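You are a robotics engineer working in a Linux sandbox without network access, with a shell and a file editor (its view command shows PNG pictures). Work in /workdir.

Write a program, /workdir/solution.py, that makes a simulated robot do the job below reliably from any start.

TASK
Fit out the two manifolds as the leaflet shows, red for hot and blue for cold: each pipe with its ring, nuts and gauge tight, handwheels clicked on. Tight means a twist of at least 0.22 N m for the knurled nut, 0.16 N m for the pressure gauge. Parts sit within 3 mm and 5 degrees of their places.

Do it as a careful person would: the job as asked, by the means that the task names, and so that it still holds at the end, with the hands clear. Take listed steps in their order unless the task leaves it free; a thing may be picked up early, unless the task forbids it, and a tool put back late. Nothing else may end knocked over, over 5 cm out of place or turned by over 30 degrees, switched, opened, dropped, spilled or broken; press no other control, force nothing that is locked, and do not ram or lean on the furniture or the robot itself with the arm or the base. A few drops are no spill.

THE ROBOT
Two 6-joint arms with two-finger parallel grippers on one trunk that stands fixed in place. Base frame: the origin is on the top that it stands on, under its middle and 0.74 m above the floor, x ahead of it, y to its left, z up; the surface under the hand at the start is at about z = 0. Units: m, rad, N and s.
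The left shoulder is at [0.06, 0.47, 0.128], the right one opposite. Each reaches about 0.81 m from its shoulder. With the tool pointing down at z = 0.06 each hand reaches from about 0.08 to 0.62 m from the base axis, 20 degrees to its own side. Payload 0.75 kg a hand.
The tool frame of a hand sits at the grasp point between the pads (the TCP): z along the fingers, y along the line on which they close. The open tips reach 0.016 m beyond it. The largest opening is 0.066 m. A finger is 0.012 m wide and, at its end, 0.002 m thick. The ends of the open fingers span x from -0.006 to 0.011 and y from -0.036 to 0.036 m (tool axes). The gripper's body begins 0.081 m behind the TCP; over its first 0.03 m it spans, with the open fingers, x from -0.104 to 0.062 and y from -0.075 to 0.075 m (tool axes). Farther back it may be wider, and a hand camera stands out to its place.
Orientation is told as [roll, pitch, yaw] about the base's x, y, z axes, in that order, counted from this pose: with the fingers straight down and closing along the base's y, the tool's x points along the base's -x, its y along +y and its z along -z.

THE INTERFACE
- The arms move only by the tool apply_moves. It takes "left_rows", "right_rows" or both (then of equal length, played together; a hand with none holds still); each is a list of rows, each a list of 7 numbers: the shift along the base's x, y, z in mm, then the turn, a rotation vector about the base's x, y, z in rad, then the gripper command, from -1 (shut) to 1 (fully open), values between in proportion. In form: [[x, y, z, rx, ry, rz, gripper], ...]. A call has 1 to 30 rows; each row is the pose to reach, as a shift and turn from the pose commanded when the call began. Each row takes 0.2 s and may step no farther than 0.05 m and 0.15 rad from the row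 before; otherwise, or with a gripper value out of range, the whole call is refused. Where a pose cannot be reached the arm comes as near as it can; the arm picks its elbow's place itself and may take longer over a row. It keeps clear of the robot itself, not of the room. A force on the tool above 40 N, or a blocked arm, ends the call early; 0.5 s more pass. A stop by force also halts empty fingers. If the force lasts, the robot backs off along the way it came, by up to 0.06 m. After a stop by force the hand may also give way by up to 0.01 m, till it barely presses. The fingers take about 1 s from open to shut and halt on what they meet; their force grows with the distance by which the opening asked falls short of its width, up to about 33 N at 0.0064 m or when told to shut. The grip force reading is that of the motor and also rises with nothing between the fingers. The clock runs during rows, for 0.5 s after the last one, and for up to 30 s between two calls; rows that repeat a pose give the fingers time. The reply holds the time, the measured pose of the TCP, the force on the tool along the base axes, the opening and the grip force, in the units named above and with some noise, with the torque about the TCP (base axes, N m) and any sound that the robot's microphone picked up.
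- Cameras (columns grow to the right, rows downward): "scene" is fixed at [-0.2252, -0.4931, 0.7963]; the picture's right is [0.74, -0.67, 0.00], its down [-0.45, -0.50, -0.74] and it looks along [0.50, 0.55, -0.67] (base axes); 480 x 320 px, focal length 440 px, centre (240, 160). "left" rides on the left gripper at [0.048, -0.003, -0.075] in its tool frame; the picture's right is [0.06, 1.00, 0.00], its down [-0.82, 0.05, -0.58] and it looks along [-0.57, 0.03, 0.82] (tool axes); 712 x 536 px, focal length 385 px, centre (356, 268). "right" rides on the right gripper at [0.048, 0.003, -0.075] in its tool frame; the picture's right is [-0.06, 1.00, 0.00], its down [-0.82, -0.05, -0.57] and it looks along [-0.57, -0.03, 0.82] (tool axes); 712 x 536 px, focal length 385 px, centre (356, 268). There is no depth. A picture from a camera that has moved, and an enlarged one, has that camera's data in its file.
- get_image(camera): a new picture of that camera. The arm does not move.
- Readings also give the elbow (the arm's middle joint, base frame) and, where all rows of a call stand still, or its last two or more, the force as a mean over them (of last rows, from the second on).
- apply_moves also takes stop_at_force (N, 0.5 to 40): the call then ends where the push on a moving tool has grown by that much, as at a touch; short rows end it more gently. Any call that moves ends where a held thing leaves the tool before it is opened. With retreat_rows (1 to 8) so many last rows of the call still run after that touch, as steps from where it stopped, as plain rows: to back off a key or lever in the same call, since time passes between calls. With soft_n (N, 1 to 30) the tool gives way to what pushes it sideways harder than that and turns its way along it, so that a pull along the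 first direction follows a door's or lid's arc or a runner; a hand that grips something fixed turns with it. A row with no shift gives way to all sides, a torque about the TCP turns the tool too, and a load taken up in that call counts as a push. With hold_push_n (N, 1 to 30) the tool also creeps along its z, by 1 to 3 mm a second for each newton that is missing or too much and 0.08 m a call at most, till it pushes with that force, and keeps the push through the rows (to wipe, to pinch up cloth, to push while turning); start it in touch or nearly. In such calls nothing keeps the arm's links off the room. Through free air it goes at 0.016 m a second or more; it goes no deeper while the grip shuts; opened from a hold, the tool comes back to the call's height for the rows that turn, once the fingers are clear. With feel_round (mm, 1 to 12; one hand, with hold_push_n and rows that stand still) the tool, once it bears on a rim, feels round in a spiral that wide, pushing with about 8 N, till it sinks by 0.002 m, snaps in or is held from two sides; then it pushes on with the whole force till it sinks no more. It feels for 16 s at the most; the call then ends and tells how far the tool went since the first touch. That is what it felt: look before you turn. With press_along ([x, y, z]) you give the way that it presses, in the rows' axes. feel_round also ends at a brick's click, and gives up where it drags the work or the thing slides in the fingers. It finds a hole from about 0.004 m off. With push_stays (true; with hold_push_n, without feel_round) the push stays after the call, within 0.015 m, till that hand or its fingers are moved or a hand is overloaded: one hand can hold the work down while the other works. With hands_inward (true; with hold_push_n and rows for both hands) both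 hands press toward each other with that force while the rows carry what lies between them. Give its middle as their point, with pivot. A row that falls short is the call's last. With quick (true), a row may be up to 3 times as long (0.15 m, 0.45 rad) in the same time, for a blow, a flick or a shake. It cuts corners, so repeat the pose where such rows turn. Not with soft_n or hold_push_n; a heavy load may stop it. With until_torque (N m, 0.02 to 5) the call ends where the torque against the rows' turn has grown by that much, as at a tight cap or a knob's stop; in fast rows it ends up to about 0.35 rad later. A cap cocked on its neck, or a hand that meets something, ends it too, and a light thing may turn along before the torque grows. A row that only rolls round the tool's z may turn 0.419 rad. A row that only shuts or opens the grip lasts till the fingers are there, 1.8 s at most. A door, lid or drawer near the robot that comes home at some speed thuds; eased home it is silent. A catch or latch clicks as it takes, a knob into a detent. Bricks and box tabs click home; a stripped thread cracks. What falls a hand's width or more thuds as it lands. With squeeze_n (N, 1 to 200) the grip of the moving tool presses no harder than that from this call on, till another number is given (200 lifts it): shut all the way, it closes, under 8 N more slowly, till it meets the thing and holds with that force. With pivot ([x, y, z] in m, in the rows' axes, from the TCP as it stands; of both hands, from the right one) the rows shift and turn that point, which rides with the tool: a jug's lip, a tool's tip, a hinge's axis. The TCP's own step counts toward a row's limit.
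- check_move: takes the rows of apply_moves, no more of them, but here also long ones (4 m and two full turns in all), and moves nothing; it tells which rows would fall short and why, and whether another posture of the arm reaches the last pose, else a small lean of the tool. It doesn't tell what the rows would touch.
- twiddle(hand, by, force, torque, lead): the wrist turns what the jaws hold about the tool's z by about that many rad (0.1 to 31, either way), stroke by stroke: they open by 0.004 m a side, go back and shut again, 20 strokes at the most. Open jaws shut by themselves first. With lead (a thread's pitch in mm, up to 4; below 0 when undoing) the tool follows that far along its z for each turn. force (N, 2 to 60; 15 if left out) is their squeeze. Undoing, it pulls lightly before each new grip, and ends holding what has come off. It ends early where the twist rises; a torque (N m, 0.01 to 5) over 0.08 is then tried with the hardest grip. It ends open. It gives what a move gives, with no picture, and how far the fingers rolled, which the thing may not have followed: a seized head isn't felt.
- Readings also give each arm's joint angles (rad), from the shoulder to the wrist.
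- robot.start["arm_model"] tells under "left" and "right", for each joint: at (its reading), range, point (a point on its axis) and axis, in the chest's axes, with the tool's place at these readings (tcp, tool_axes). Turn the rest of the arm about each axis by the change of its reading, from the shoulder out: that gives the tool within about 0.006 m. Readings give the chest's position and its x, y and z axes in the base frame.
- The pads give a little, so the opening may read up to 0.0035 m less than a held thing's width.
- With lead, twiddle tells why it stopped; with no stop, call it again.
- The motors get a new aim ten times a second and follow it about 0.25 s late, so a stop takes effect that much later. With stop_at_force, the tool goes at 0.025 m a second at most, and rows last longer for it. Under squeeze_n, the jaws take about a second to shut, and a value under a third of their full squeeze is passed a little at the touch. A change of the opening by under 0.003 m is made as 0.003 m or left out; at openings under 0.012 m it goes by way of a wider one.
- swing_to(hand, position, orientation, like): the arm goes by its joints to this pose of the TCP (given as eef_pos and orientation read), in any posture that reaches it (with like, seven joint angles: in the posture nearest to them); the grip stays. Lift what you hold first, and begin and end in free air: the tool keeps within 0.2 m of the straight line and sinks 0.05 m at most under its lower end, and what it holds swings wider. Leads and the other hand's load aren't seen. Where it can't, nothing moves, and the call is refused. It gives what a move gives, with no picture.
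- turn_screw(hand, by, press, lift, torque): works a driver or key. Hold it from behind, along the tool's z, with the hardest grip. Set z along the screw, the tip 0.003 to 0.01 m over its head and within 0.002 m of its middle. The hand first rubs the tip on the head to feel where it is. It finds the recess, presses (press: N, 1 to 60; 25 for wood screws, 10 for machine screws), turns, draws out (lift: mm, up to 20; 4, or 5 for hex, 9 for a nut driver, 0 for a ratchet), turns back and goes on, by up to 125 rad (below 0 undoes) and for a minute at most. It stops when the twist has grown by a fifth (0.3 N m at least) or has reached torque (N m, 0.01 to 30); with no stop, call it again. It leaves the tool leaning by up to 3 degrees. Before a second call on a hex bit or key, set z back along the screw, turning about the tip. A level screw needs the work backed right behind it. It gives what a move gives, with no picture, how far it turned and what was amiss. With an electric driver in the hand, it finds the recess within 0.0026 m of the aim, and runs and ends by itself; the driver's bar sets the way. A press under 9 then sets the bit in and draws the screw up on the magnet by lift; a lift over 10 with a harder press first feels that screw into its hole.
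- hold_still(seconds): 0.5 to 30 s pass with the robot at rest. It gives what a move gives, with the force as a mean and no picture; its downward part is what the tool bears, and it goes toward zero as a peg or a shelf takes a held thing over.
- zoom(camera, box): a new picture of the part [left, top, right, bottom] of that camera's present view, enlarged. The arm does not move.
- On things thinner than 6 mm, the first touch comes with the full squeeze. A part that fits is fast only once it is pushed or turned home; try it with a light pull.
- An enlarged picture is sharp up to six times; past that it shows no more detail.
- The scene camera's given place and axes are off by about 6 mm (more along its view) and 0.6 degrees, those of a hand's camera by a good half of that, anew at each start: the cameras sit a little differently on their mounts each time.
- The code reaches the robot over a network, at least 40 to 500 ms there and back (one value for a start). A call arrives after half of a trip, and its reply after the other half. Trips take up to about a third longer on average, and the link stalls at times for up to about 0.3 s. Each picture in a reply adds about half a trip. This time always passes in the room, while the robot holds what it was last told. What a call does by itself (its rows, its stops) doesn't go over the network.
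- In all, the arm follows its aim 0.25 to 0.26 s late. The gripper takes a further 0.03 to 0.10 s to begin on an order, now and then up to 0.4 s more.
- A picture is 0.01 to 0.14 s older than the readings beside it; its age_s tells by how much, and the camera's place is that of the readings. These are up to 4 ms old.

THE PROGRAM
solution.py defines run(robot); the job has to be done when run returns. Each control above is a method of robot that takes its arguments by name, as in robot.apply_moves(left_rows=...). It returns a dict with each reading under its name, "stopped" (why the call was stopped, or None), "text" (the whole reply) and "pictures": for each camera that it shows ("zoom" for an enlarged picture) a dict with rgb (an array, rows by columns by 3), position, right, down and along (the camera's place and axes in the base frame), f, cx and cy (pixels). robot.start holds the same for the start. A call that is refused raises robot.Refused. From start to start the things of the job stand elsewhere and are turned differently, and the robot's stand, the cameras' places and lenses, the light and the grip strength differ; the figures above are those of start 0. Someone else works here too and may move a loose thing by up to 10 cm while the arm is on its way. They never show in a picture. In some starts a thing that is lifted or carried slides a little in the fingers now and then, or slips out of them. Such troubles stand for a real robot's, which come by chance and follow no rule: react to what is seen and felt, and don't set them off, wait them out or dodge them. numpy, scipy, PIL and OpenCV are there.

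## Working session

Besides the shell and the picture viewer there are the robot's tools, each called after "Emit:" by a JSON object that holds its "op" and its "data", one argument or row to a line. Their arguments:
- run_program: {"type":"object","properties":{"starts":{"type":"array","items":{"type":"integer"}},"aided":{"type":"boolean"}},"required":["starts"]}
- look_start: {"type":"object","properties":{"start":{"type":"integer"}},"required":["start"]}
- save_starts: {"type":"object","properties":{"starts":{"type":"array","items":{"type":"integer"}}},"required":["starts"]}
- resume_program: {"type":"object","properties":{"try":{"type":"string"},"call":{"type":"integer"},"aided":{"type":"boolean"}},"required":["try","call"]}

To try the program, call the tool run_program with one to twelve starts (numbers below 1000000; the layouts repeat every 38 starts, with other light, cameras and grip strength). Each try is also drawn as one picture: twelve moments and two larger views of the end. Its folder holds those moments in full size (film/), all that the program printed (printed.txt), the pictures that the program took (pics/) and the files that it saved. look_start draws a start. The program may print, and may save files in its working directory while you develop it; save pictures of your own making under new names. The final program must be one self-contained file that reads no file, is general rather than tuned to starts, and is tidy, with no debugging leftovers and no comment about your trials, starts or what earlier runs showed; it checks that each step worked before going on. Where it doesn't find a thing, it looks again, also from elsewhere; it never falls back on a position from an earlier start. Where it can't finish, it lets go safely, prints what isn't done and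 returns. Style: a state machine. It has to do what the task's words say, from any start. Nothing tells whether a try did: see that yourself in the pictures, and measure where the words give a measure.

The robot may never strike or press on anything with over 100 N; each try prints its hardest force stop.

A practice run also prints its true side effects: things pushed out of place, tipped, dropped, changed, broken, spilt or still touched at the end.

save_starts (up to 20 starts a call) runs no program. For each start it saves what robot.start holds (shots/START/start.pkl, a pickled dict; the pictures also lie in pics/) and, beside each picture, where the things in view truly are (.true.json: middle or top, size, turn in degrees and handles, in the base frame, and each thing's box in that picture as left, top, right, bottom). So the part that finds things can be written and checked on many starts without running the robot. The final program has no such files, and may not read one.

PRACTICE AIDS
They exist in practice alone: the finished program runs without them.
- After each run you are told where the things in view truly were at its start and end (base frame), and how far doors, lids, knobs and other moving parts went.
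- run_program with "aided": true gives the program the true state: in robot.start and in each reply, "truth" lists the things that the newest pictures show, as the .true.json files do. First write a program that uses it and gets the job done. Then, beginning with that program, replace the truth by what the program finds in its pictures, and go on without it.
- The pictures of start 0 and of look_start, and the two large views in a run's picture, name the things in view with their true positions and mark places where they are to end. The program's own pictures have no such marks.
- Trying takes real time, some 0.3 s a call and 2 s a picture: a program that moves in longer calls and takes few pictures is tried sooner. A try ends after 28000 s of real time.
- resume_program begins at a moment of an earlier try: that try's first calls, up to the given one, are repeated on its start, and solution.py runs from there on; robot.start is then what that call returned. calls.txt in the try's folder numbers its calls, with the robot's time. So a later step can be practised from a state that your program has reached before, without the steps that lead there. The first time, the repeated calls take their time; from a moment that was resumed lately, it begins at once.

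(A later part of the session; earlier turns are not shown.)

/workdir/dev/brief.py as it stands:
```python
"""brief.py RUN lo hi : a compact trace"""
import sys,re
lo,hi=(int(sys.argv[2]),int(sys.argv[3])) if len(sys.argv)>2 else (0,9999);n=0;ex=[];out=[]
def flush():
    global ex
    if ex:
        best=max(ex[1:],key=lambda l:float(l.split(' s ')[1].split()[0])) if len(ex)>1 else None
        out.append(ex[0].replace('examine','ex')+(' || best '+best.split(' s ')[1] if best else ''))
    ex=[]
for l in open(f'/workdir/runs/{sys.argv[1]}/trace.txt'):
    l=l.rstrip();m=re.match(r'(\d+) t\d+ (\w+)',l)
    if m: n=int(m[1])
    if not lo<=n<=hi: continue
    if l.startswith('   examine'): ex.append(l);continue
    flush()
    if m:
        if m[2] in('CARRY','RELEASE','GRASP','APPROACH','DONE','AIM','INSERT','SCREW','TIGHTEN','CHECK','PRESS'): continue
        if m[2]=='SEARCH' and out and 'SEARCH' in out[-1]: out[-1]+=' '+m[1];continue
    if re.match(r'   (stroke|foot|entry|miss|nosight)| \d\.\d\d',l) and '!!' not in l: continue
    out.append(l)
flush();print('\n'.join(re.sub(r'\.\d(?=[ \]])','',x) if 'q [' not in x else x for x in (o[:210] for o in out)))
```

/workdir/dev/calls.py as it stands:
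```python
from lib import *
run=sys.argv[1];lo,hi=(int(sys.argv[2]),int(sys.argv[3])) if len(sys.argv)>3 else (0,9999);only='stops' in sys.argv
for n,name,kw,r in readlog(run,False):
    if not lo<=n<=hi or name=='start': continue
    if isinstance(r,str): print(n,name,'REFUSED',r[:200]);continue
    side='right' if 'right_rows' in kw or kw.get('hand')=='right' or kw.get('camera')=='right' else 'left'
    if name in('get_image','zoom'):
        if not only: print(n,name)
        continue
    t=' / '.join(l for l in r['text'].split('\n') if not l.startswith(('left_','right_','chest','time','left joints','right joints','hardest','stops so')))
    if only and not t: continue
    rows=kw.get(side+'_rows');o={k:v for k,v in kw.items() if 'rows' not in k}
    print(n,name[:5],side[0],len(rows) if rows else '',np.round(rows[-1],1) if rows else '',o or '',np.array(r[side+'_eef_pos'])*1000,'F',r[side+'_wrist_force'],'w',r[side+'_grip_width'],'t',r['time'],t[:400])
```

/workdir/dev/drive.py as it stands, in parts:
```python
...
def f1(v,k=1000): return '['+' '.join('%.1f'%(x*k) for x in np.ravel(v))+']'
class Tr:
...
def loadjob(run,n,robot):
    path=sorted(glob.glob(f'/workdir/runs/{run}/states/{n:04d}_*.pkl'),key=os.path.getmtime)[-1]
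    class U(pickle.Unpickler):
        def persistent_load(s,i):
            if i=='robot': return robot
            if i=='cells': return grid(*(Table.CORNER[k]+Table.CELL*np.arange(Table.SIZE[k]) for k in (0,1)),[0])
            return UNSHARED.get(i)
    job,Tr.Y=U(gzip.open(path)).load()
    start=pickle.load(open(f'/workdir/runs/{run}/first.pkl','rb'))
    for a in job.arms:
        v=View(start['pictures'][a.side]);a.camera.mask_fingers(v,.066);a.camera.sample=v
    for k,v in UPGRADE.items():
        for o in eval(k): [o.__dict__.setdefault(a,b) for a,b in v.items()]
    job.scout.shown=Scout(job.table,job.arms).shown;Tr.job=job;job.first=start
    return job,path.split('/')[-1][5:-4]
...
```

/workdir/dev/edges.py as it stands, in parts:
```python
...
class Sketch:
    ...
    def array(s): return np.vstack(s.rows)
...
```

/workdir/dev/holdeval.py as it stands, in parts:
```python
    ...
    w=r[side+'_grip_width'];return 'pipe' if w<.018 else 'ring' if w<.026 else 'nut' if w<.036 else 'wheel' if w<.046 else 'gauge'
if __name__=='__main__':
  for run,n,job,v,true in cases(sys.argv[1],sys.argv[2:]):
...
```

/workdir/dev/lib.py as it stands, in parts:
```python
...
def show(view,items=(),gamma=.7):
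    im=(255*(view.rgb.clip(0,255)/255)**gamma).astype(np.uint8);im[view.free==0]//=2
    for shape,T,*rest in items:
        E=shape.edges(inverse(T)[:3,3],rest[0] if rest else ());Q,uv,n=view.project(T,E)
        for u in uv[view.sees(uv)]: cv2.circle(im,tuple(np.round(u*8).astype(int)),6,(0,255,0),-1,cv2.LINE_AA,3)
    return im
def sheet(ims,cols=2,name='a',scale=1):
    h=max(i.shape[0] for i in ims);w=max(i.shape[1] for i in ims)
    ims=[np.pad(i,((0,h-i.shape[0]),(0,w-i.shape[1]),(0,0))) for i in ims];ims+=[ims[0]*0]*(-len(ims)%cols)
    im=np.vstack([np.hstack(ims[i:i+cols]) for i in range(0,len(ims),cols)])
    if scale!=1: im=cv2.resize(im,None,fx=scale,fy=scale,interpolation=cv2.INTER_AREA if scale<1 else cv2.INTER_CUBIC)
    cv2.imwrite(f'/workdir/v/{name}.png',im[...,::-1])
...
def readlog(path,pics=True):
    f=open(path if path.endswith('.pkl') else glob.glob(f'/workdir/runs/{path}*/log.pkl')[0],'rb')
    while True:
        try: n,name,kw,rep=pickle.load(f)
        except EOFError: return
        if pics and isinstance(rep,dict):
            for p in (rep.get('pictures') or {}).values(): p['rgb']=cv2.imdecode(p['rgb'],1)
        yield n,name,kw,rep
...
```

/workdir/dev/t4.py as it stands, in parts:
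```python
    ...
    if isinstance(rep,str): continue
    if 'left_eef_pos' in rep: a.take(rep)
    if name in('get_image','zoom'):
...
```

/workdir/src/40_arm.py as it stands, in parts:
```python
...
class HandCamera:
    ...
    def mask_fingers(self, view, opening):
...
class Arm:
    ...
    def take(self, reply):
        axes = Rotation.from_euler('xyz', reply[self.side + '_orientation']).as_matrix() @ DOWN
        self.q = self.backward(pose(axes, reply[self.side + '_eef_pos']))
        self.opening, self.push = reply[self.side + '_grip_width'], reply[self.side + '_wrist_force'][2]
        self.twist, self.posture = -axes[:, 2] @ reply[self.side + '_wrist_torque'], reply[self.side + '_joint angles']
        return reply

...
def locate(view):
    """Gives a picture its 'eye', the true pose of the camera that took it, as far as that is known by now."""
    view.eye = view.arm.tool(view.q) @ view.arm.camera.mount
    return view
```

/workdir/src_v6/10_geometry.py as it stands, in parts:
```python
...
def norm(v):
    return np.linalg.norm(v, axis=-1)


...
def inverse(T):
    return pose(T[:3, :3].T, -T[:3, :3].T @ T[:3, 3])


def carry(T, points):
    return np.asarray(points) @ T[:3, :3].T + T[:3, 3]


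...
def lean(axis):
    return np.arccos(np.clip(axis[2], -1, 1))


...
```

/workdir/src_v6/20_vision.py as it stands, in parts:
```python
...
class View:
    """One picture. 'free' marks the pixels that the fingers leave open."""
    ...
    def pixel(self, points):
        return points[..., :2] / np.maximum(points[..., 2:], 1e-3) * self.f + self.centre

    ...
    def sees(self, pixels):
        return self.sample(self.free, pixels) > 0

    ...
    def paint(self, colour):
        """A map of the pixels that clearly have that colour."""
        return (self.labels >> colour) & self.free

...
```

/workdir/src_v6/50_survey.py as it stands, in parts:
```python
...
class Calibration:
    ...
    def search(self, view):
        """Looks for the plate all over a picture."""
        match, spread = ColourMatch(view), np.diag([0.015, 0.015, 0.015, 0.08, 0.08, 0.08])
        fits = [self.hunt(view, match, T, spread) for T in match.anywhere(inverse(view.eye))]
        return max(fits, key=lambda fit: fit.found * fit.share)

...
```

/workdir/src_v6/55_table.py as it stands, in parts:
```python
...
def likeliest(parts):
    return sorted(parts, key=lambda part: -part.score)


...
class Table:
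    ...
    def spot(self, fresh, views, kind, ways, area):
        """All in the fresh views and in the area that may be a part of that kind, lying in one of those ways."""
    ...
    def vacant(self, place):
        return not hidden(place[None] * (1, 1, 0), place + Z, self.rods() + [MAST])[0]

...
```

```bash
cd /workdir; python dev/brief.py 036_start40 30 760 | cut -c1-150 | awk '!/^   (hold|ex) /|| /\|\|/' | grep -v "q \[" | uniq -f 2 | head -90
```

```text
31 t64 CHOOSE l red pipe on the hot manifold
   FORCED DROP 42 red pipe row 10 hand [363 154 191] True
   !! HALT 42 the held thing left the tool (forced)
   ex 47 red pipe s 0.09 moved [-0 0 -0] T-me [-20 114 -77] tilt 87 || best 0.14 moved [0 -0 0] T-me [-22 115 -78] tilt 87
49 t99 SEARCH l
   TRUTH [('[341 273 22]', 87), ('[385 418 44]', 0), ('[445 419 44]', 0), ('[325 418 44]', 0)]
53 t106 SEARCH l 57 61
   found red pipe [381 398 66] lean 0 s 0.52
66 t141 CHOOSE l red pipe on the hot manifold
   ex 92 red pipe s 0.05 moved [-11 -11 0] T-me [-43 31 -22] tilt 0 || best 0.30 moved [-1 1 0] T-me [53 16 7] tilt 0
92 t196 SEARCH l 96 100 104 108 112 116 120 124 128 132 136 140 144 149
153 t450 SKIP l
153 t450 CHOOSE l blue pipe on the cold manifold
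   FORCED DROP 160 blue pipe row 14 hand [269 151 156] False
   !! HALT 160 the held thing left the tool (forced)
   ex 165 blue pipe s 0.08 moved [-0 2 0] T-me [92 -1 -0] tilt 0 || best 0.12 moved [-2 2 0] T-me [94 -1 -0] tilt 0
167 t483 SEARCH l
   found blue pipe [318 215 20] lean 1 s 0.70
   TRUTH [('[340 277 22]', 87), ('[363 158 100]', 0), ('[445 419 44]', 0), ('[317 214 20]', 90)]
171 t489 CHOOSE l blue pipe on the cold manifold
191 t522 SEARCH l
   found blue pipe [319 215 20] lean 1 s 0.69
195 t532 CHOOSE l blue pipe on the cold manifold
195 t532 SEARCH l
   found blue pipe [317 215 20] lean 1 s 0.75
199 t538 CHOOSE l blue pipe on the cold manifold
199 t538 SEARCH l
   found blue pipe [317 214 20] lean 1 s 0.69
203 t545 CHOOSE l blue pipe on the cold manifold
203 t545 SEARCH l
   found blue pipe [317 214 20] lean 1 s 0.73
207 t552 CHOOSE l blue pipe on the cold manifold
207 t552 SEARCH l
   found blue pipe [317 214 20] lean 1 s 0.77
211 t559 CHOOSE l blue pipe on the cold manifold
211 t559 SEARCH l
   found blue pipe [317 215 20] lean 1 s 0.73
215 t565 CHOOSE l blue pipe on the cold manifold
215 t565 SEARCH l
   found blue pipe [318 216 20] lean 1 s 0.77
219 t572 CHOOSE l blue pipe on the cold manifold
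219 t572 SEARCH l
   found blue pipe [318 215 20] lean 1 s 0.76
223 t579 CHOOSE l blue pipe on the cold manifold
223 t579 SEARCH l
   found blue pipe [318 215 20] lean 1 s 0.74
227 t585 CHOOSE l blue pipe on the cold manifold
227 t585 SEARCH l
   found blue pipe [317 215 20] lean 1 s 0.70
231 t592 CHOOSE l blue pipe on the cold manifold
231 t592 SEARCH l
   found blue pipe [318 215 20] lean 1 s 0.72
235 t598 CHOOSE l blue pipe on the cold manifold
235 t598 SEARCH l
   found blue pipe [317 215 20] lean 1 s 0.74
239 t605 CHOOSE l blue pipe on the cold manifold
239 t605 SKIP l
239 t605 CHOOSE l ring on the hot manifold
263 t645 CHOOSE l ring on the cold manifold
284 t679 CHOOSE l nut on the hot manifold
   FORCED DROP 293 nut row 23 hand [386 133 210] True
   !! HALT 293 the held thing left the tool (forced)
296 t705 SEARCH l
   TRUTH [('[412 -98 13]', 0), ('[297 -208 13]', 0), ('[471 4 17]', 90), ('[349 -54 13]', 0)]
300 t714 CHOOSE l nut on the hot manifold
373 t837 CHOOSE l nut on the cold manifold
   FORCED DROP 382 nut row 10 hand [352 10 245] True
   !! HALT 382 the held thing left the tool (forced)
385 t860 SEARCH l
   TRUTH [('[353 -156 13]', 180), ('[297 -208 13]', 0), ('[471 4 17]', 90), ('[363 158 82]', 0)]
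389 t867 CHOOSE l nut on the cold manifold
   ex 391 nut s 0.56 moved [-2 -0 0] T-me [1 0 -0] tilt 0 || best 0.56 moved [0 1 0] T-me [1 0 -0] tilt 0
   !! HALT 420 the part did not go in
   !! HALT 424 the pipe does not show
   !! HALT 428 the pipe does not show
430 t936 SET_DOWN l
436 t947 CHOOSE l nut on the cold manifold
506 t1063 CHOOSE l red handwheel on the hot manifold
   FORCED DROP 520 red handwheel row 19 hand [370 284 149] True
   !! HALT 520 the held thing left the tool (forced)
   ex 525 red handwheel s 0.07 moved [0 -2 0] T-me [37 -115 -69] tilt 0 || best 0.13 moved [7 -3 -1] T-me [30 -114 -67] tilt 0
527 t1103 SEARCH l
   found red handwheel [400 175 21] lean 0 s 0.96
   TRUTH [('[399 176 22]', 0), ('[441 161 10]', 0)]
531 t1110 CHOOSE l red handwheel on the hot manifold
567 t1168 CHOOSE l blue handwheel on the cold manifold
   FORCED DROP 574 blue handwheel row 10 hand [273 287 184] False
   !! HALT 574 the held thing left the tool (forced)
   ex 579 blue handwheel s 0.07 moved [-2 -2 -1] T-me [94 2 0] tilt 0 || best 0.21 moved [3 0 0] T-me [88 -0 -0] tilt 0
581 t1196 SEARCH l
```

```bash
cd /workdir; python dev/calls.py 031_start20 430 436 | cut -c1-230;  python dev/calls.py 033_start24 454 459 | cut -c1-230; python dev/brief.py 031_start20 425 445;  python dev/brief.py 033_start24 450 470; grep -h "   hold " runs/03[136]_start*/trace.txt | python -c "
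import sys,re,numpy as np
R=[]
for l in sys.stdin:
    m=re.search(r'shift \[(.*?)\] turn (\S+)',l);R.append((np.linalg.norm(list(map(float,m[1].split()))),float(m[2])))
R=np.array(R);print(len(R),(R[:,0]>4).sum(),(R[:,1]>6).sum())"
```

```text
430 apply l 6 [  7.4 -13.5 -43.7  -0.    0.    0.    0.4]  [ 179.4 -189.    24.7] F [-1.1, -4.6, 4.7] w 0.0477 t 830.0 
431 apply l 2 [-1.7  5.  -7.1  0.   0.   0.   0.4]  [ 179.7 -184.7   18.4] F [-1.0, 5.4, 3.6] w 0.0477 t 831.3 
432 apply l 2 [-2.  -4.5  6.6 -0.  -0.  -0.   0.4]  [ 179.  -187.    21.9] F [-2.8, 14.9, 2.5] w 0.0477 t 832.5 
433 apply l 1 [ 2.1 -0.5 12.8 -0.  -0.   0.   0.4]  [ 178.9 -187.2   21.5] F [2.7, -16.5, -0.2] w 0.0477 t 833.5 
434 apply l 1 [ 0.  0.  0.  0.  0.  0. -1.] {'squeeze_n': 200} [ 178.9 -187.1   21.4] F [2.8, -14.3, -0.7] w 0.0316 t 834.7 
435 apply l 25 [103.5 351.9 134.9   0.    0.    0.3  -1. ]  [ 170.5 -157.5  212. ] F [1.0, -4.2, 1.3] w 0.0 t 838.1 heard: thud / stopped in row 11 (left hand): the held thing left the tool; the commanded pose is now the measured 
436 apply l 1 [ 0.  0.  0.  0.  0.  0. -1.]  [ 170.5 -157.5  211.9] F [1.3, -3.8, 2.1] w 0.0 t 839.1 
454 get_image
455 apply l 6 [ -1.6   2.2 -49.    0.   -0.    0.    0.4]  [159.7  78.9  27.1] F [0.9, -4.0, 6.8] w 0.0471 t 738.1 
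456 apply l 1 [ 1.6 -4.5 10.  -0.   0.   0.   0.4]  [160.1  79.1  26.9] F [-1.4, 4.3, -3.6] w 0.0471 t 738.9 
457 apply l 1 [ 0.  0.  0.  0.  0.  0. -1.] {'squeeze_n': 200} [160.1  78.8  27.2] F [-1.0, 3.1, 0.6] w 0.032 t 740.0 
458 apply l 18 [110.3   6.8 150.7   0.   -0.   -0.   -1. ]  [160.9  81.  115.2] F [0.1, 0.8, -0.3] w 0.0 t 742.1 stopped in row 5 (left hand): the held thing left the tool; the commanded pose is now the measured one
459 apply l 1 [ 0.  0.  0.  0.  0.  0. -1.]  [160.9  81.  115.2] F [-0.3, 1.5, 0.3] w 0.0 t 742.9 
425 t818 CHOOSE l nut on the cold manifold
   left [175.8 -200.8 12.5] tilt 0.60 q [-1.4 0.9 0.9 0.1 0.7 -0.2] crowd 0.2
   ex 429 nut s 0.78 moved [-0 1 2] T-me [0 0 -2] tilt 0
   !! HALT 435 stopped in row 11 (left hand): the held thing left the tool; the commanded pose is now the measured one
438 t842 SEARCH l
   found nut [163 -195 12] lean 0 s 0.85
443 t854 CHOOSE r nut on the cold manifold
   left [163.9 -195.6 12.5] tilt 0.60 q [-1.4 0.9 1.0 0.1 0.7 -0.2] crowd 0.1
   ex 446 nut s 0.74 moved [0 0 2] T-me [0 -0 -2] tilt 0
451 t724 CHOOSE r nut on the cold manifold
   left [159.6 87.2 12.5] tilt 0.00 q [-1.3 0.3 1.9 -0.0 1.0 0.3] crowd 0.5
   ex 454 nut s 0.92 moved [-2 0 1] T-me [2 0 -1] tilt 0
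   !! HALT 458 stopped in row 5 (left hand): the held thing left the tool; the commanded pose is now the measured one
461 t746 SEARCH l
   found nut [161 88 12] lean 0 s 0.90
465 t754 CHOOSE l nut on the cold manifold
   left [161.7 88.5 12.5] tilt 0.00 q [-1.3 0.3 1.9 -0.0 1.0 1.6] crowd 0.5
   ex 468 nut s 0.91 moved [-1 -1 2] T-me [1 0 -1] tilt 0
516 29 13
```

```bash
cd /workdir/dev; cat > spotat.py <<'P'
"""spotat.py RUN n0 n1 kind x y : finds in the pictures from call n0 to n1, with the job as saved at n0"""
from drive import *
KIND={k.name.replace(' ','_'):k for k in [RING,NUT,GAUGE,*PIPES.values(),*WHEELS.values()]}
class R: n=0
Tr.robot=R
def views_of(run,job,n0,n1):
    views=[];last={}
    for n,name,kw,rep in readlog(run):
        if n>n1: break
        if name=='get_image' and n>n0:
            a=job.arms[kw['camera']=='right'];v=View(rep['pictures'][a.side],a.camera.balance);a.take(last);a.camera.mask_fingers(v,a.opening);v.arm=a;v.q=a.q;locate(v);views.append(v)
        if isinstance(rep,dict) and 'left_eef_pos' in rep: last=rep
    return views
def case(run,n0,n1,kind,x,y,ims):
    job,_=loadjob(run,n0,R);views=views_of(run,job,n0,n1);t=job.table;kind=KIND[kind];at=np.array([x,y,17])*MM
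    for ways in (kind.rests[:1],kind.rests[1:]):
        f=likeliest(p for p in t.spot(views,views,kind,ways,lambda p:True) if t.vacant(p.at));true=[p for p in f if norm((p.at-at)[:2])<.015];junk=[p for p in f if p not in true]
        print(run,n0,'true',[f'{p.score:.2f} lean {lean(p.axis):.1f}' for p in true[:1]],'junk',[f'{p.score:.2f}{f1(p.at)}' for p in junk[:1]+[p for p in junk if p.at[2]<.02][:1]])
    for v in views:
        d=carry(inverse(v.eye),at);u=v.pixel(d);r=int(.035*v.f/d[2])
        if v.sees(u):
            im=show(v,[(kind.shape,inverse(v.eye)@p.T) for p in true[:1]]);lab=np.dstack([v.paint(GREY)*255]*3)
            ims+=[cv2.resize(cv2.getRectSubPix(i,(2*r,2*r),tuple(map(float,u))),(150,150),interpolation=cv2.INTER_CUBIC) for i in (im,lab)]
if __name__=='__main__':
    ims=[]
    for c in [('036_start43',356,364,'nut',478,104),('036_start41',352,356,'nut',502,-299),('036_start40',296,300,'nut',471,4),('036_start40',385,389,'nut',353,-156),('036_start43',269,281,'nut',370,-122)]: case(*c,ims)
    sheet(ims,8)
P
python spotat.py
```

```text
036_start43 356 true ['0.38 lean 0.0'] junk ['0.18[234.8 323.7 24.5]', '0.18[124.3 394.9 12.5]']
036_start43 356 true ['0.57 lean 1.6'] junk ['0.62[234.0 308.1 28.5]', '0.51[236.2 136.4 16.5]']
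036_start41 352 true [] junk ['0.18[257.3 -10.8 24.5]', '0.13[-51.8 -49.3 12.5]']
036_start41 352 true [] junk ['0.36[405.7 121.4 28.5]', '0.32[240.3 -30.1 16.5]']
036_start40 296 true ['0.25 lean 0.0'] junk ['0.17[240.2 77.7 24.5]']
036_start40 296 true ['0.55 lean 1.6'] junk ['0.36[240.1 75.0 28.5]', '0.21[487.3 -11.0 16.5]']
036_start40 385 true ['0.47 lean 0.0'] junk ['0.31[474.4 -1.0 12.5]', '0.31[474.4 -1.0 12.5]']
036_start40 385 true ['0.59 lean 3.1'] junk ['0.56[474.1 1.0 12.5]', '0.56[474.1 1.0 12.5]']
036_start43 269 true [] junk ['0.19[388.1 301.1 24.5]', '0.16[551.6 397.6 12.5]']
036_start43 269 true [] junk ['0.53[386.9 373.6 28.5]', '0.27[572.3 405.2 16.5]']
```

View /workdir/v/a.png

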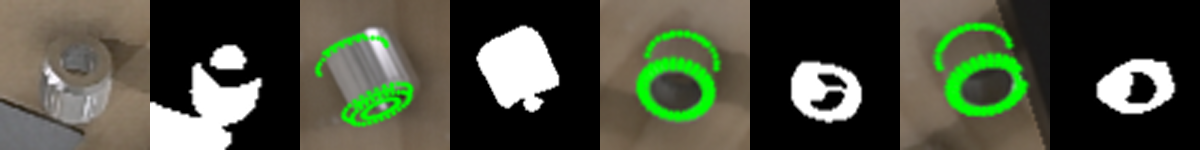

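```bash
cd /workdir; ls; wc -l src/*
```

```text
build
build.sh
dev
fallback_v4.py
pics
runs
shots
solution.py
src
src_old1
src_old2
src_v1
src_v2
src_v3
src_v4
src_v5
src_v6
start0
v
  101 src/10_geometry.py
  241 src/20_vision.py
   94 src/30_fixture.py
  117 src/35_parts.py
  301 src/40_arm.py
  101 src/50_survey.py
  243 src/55_table.py
  223 src/60_plan.py
  521 src/70_job.py
 1942 total
```

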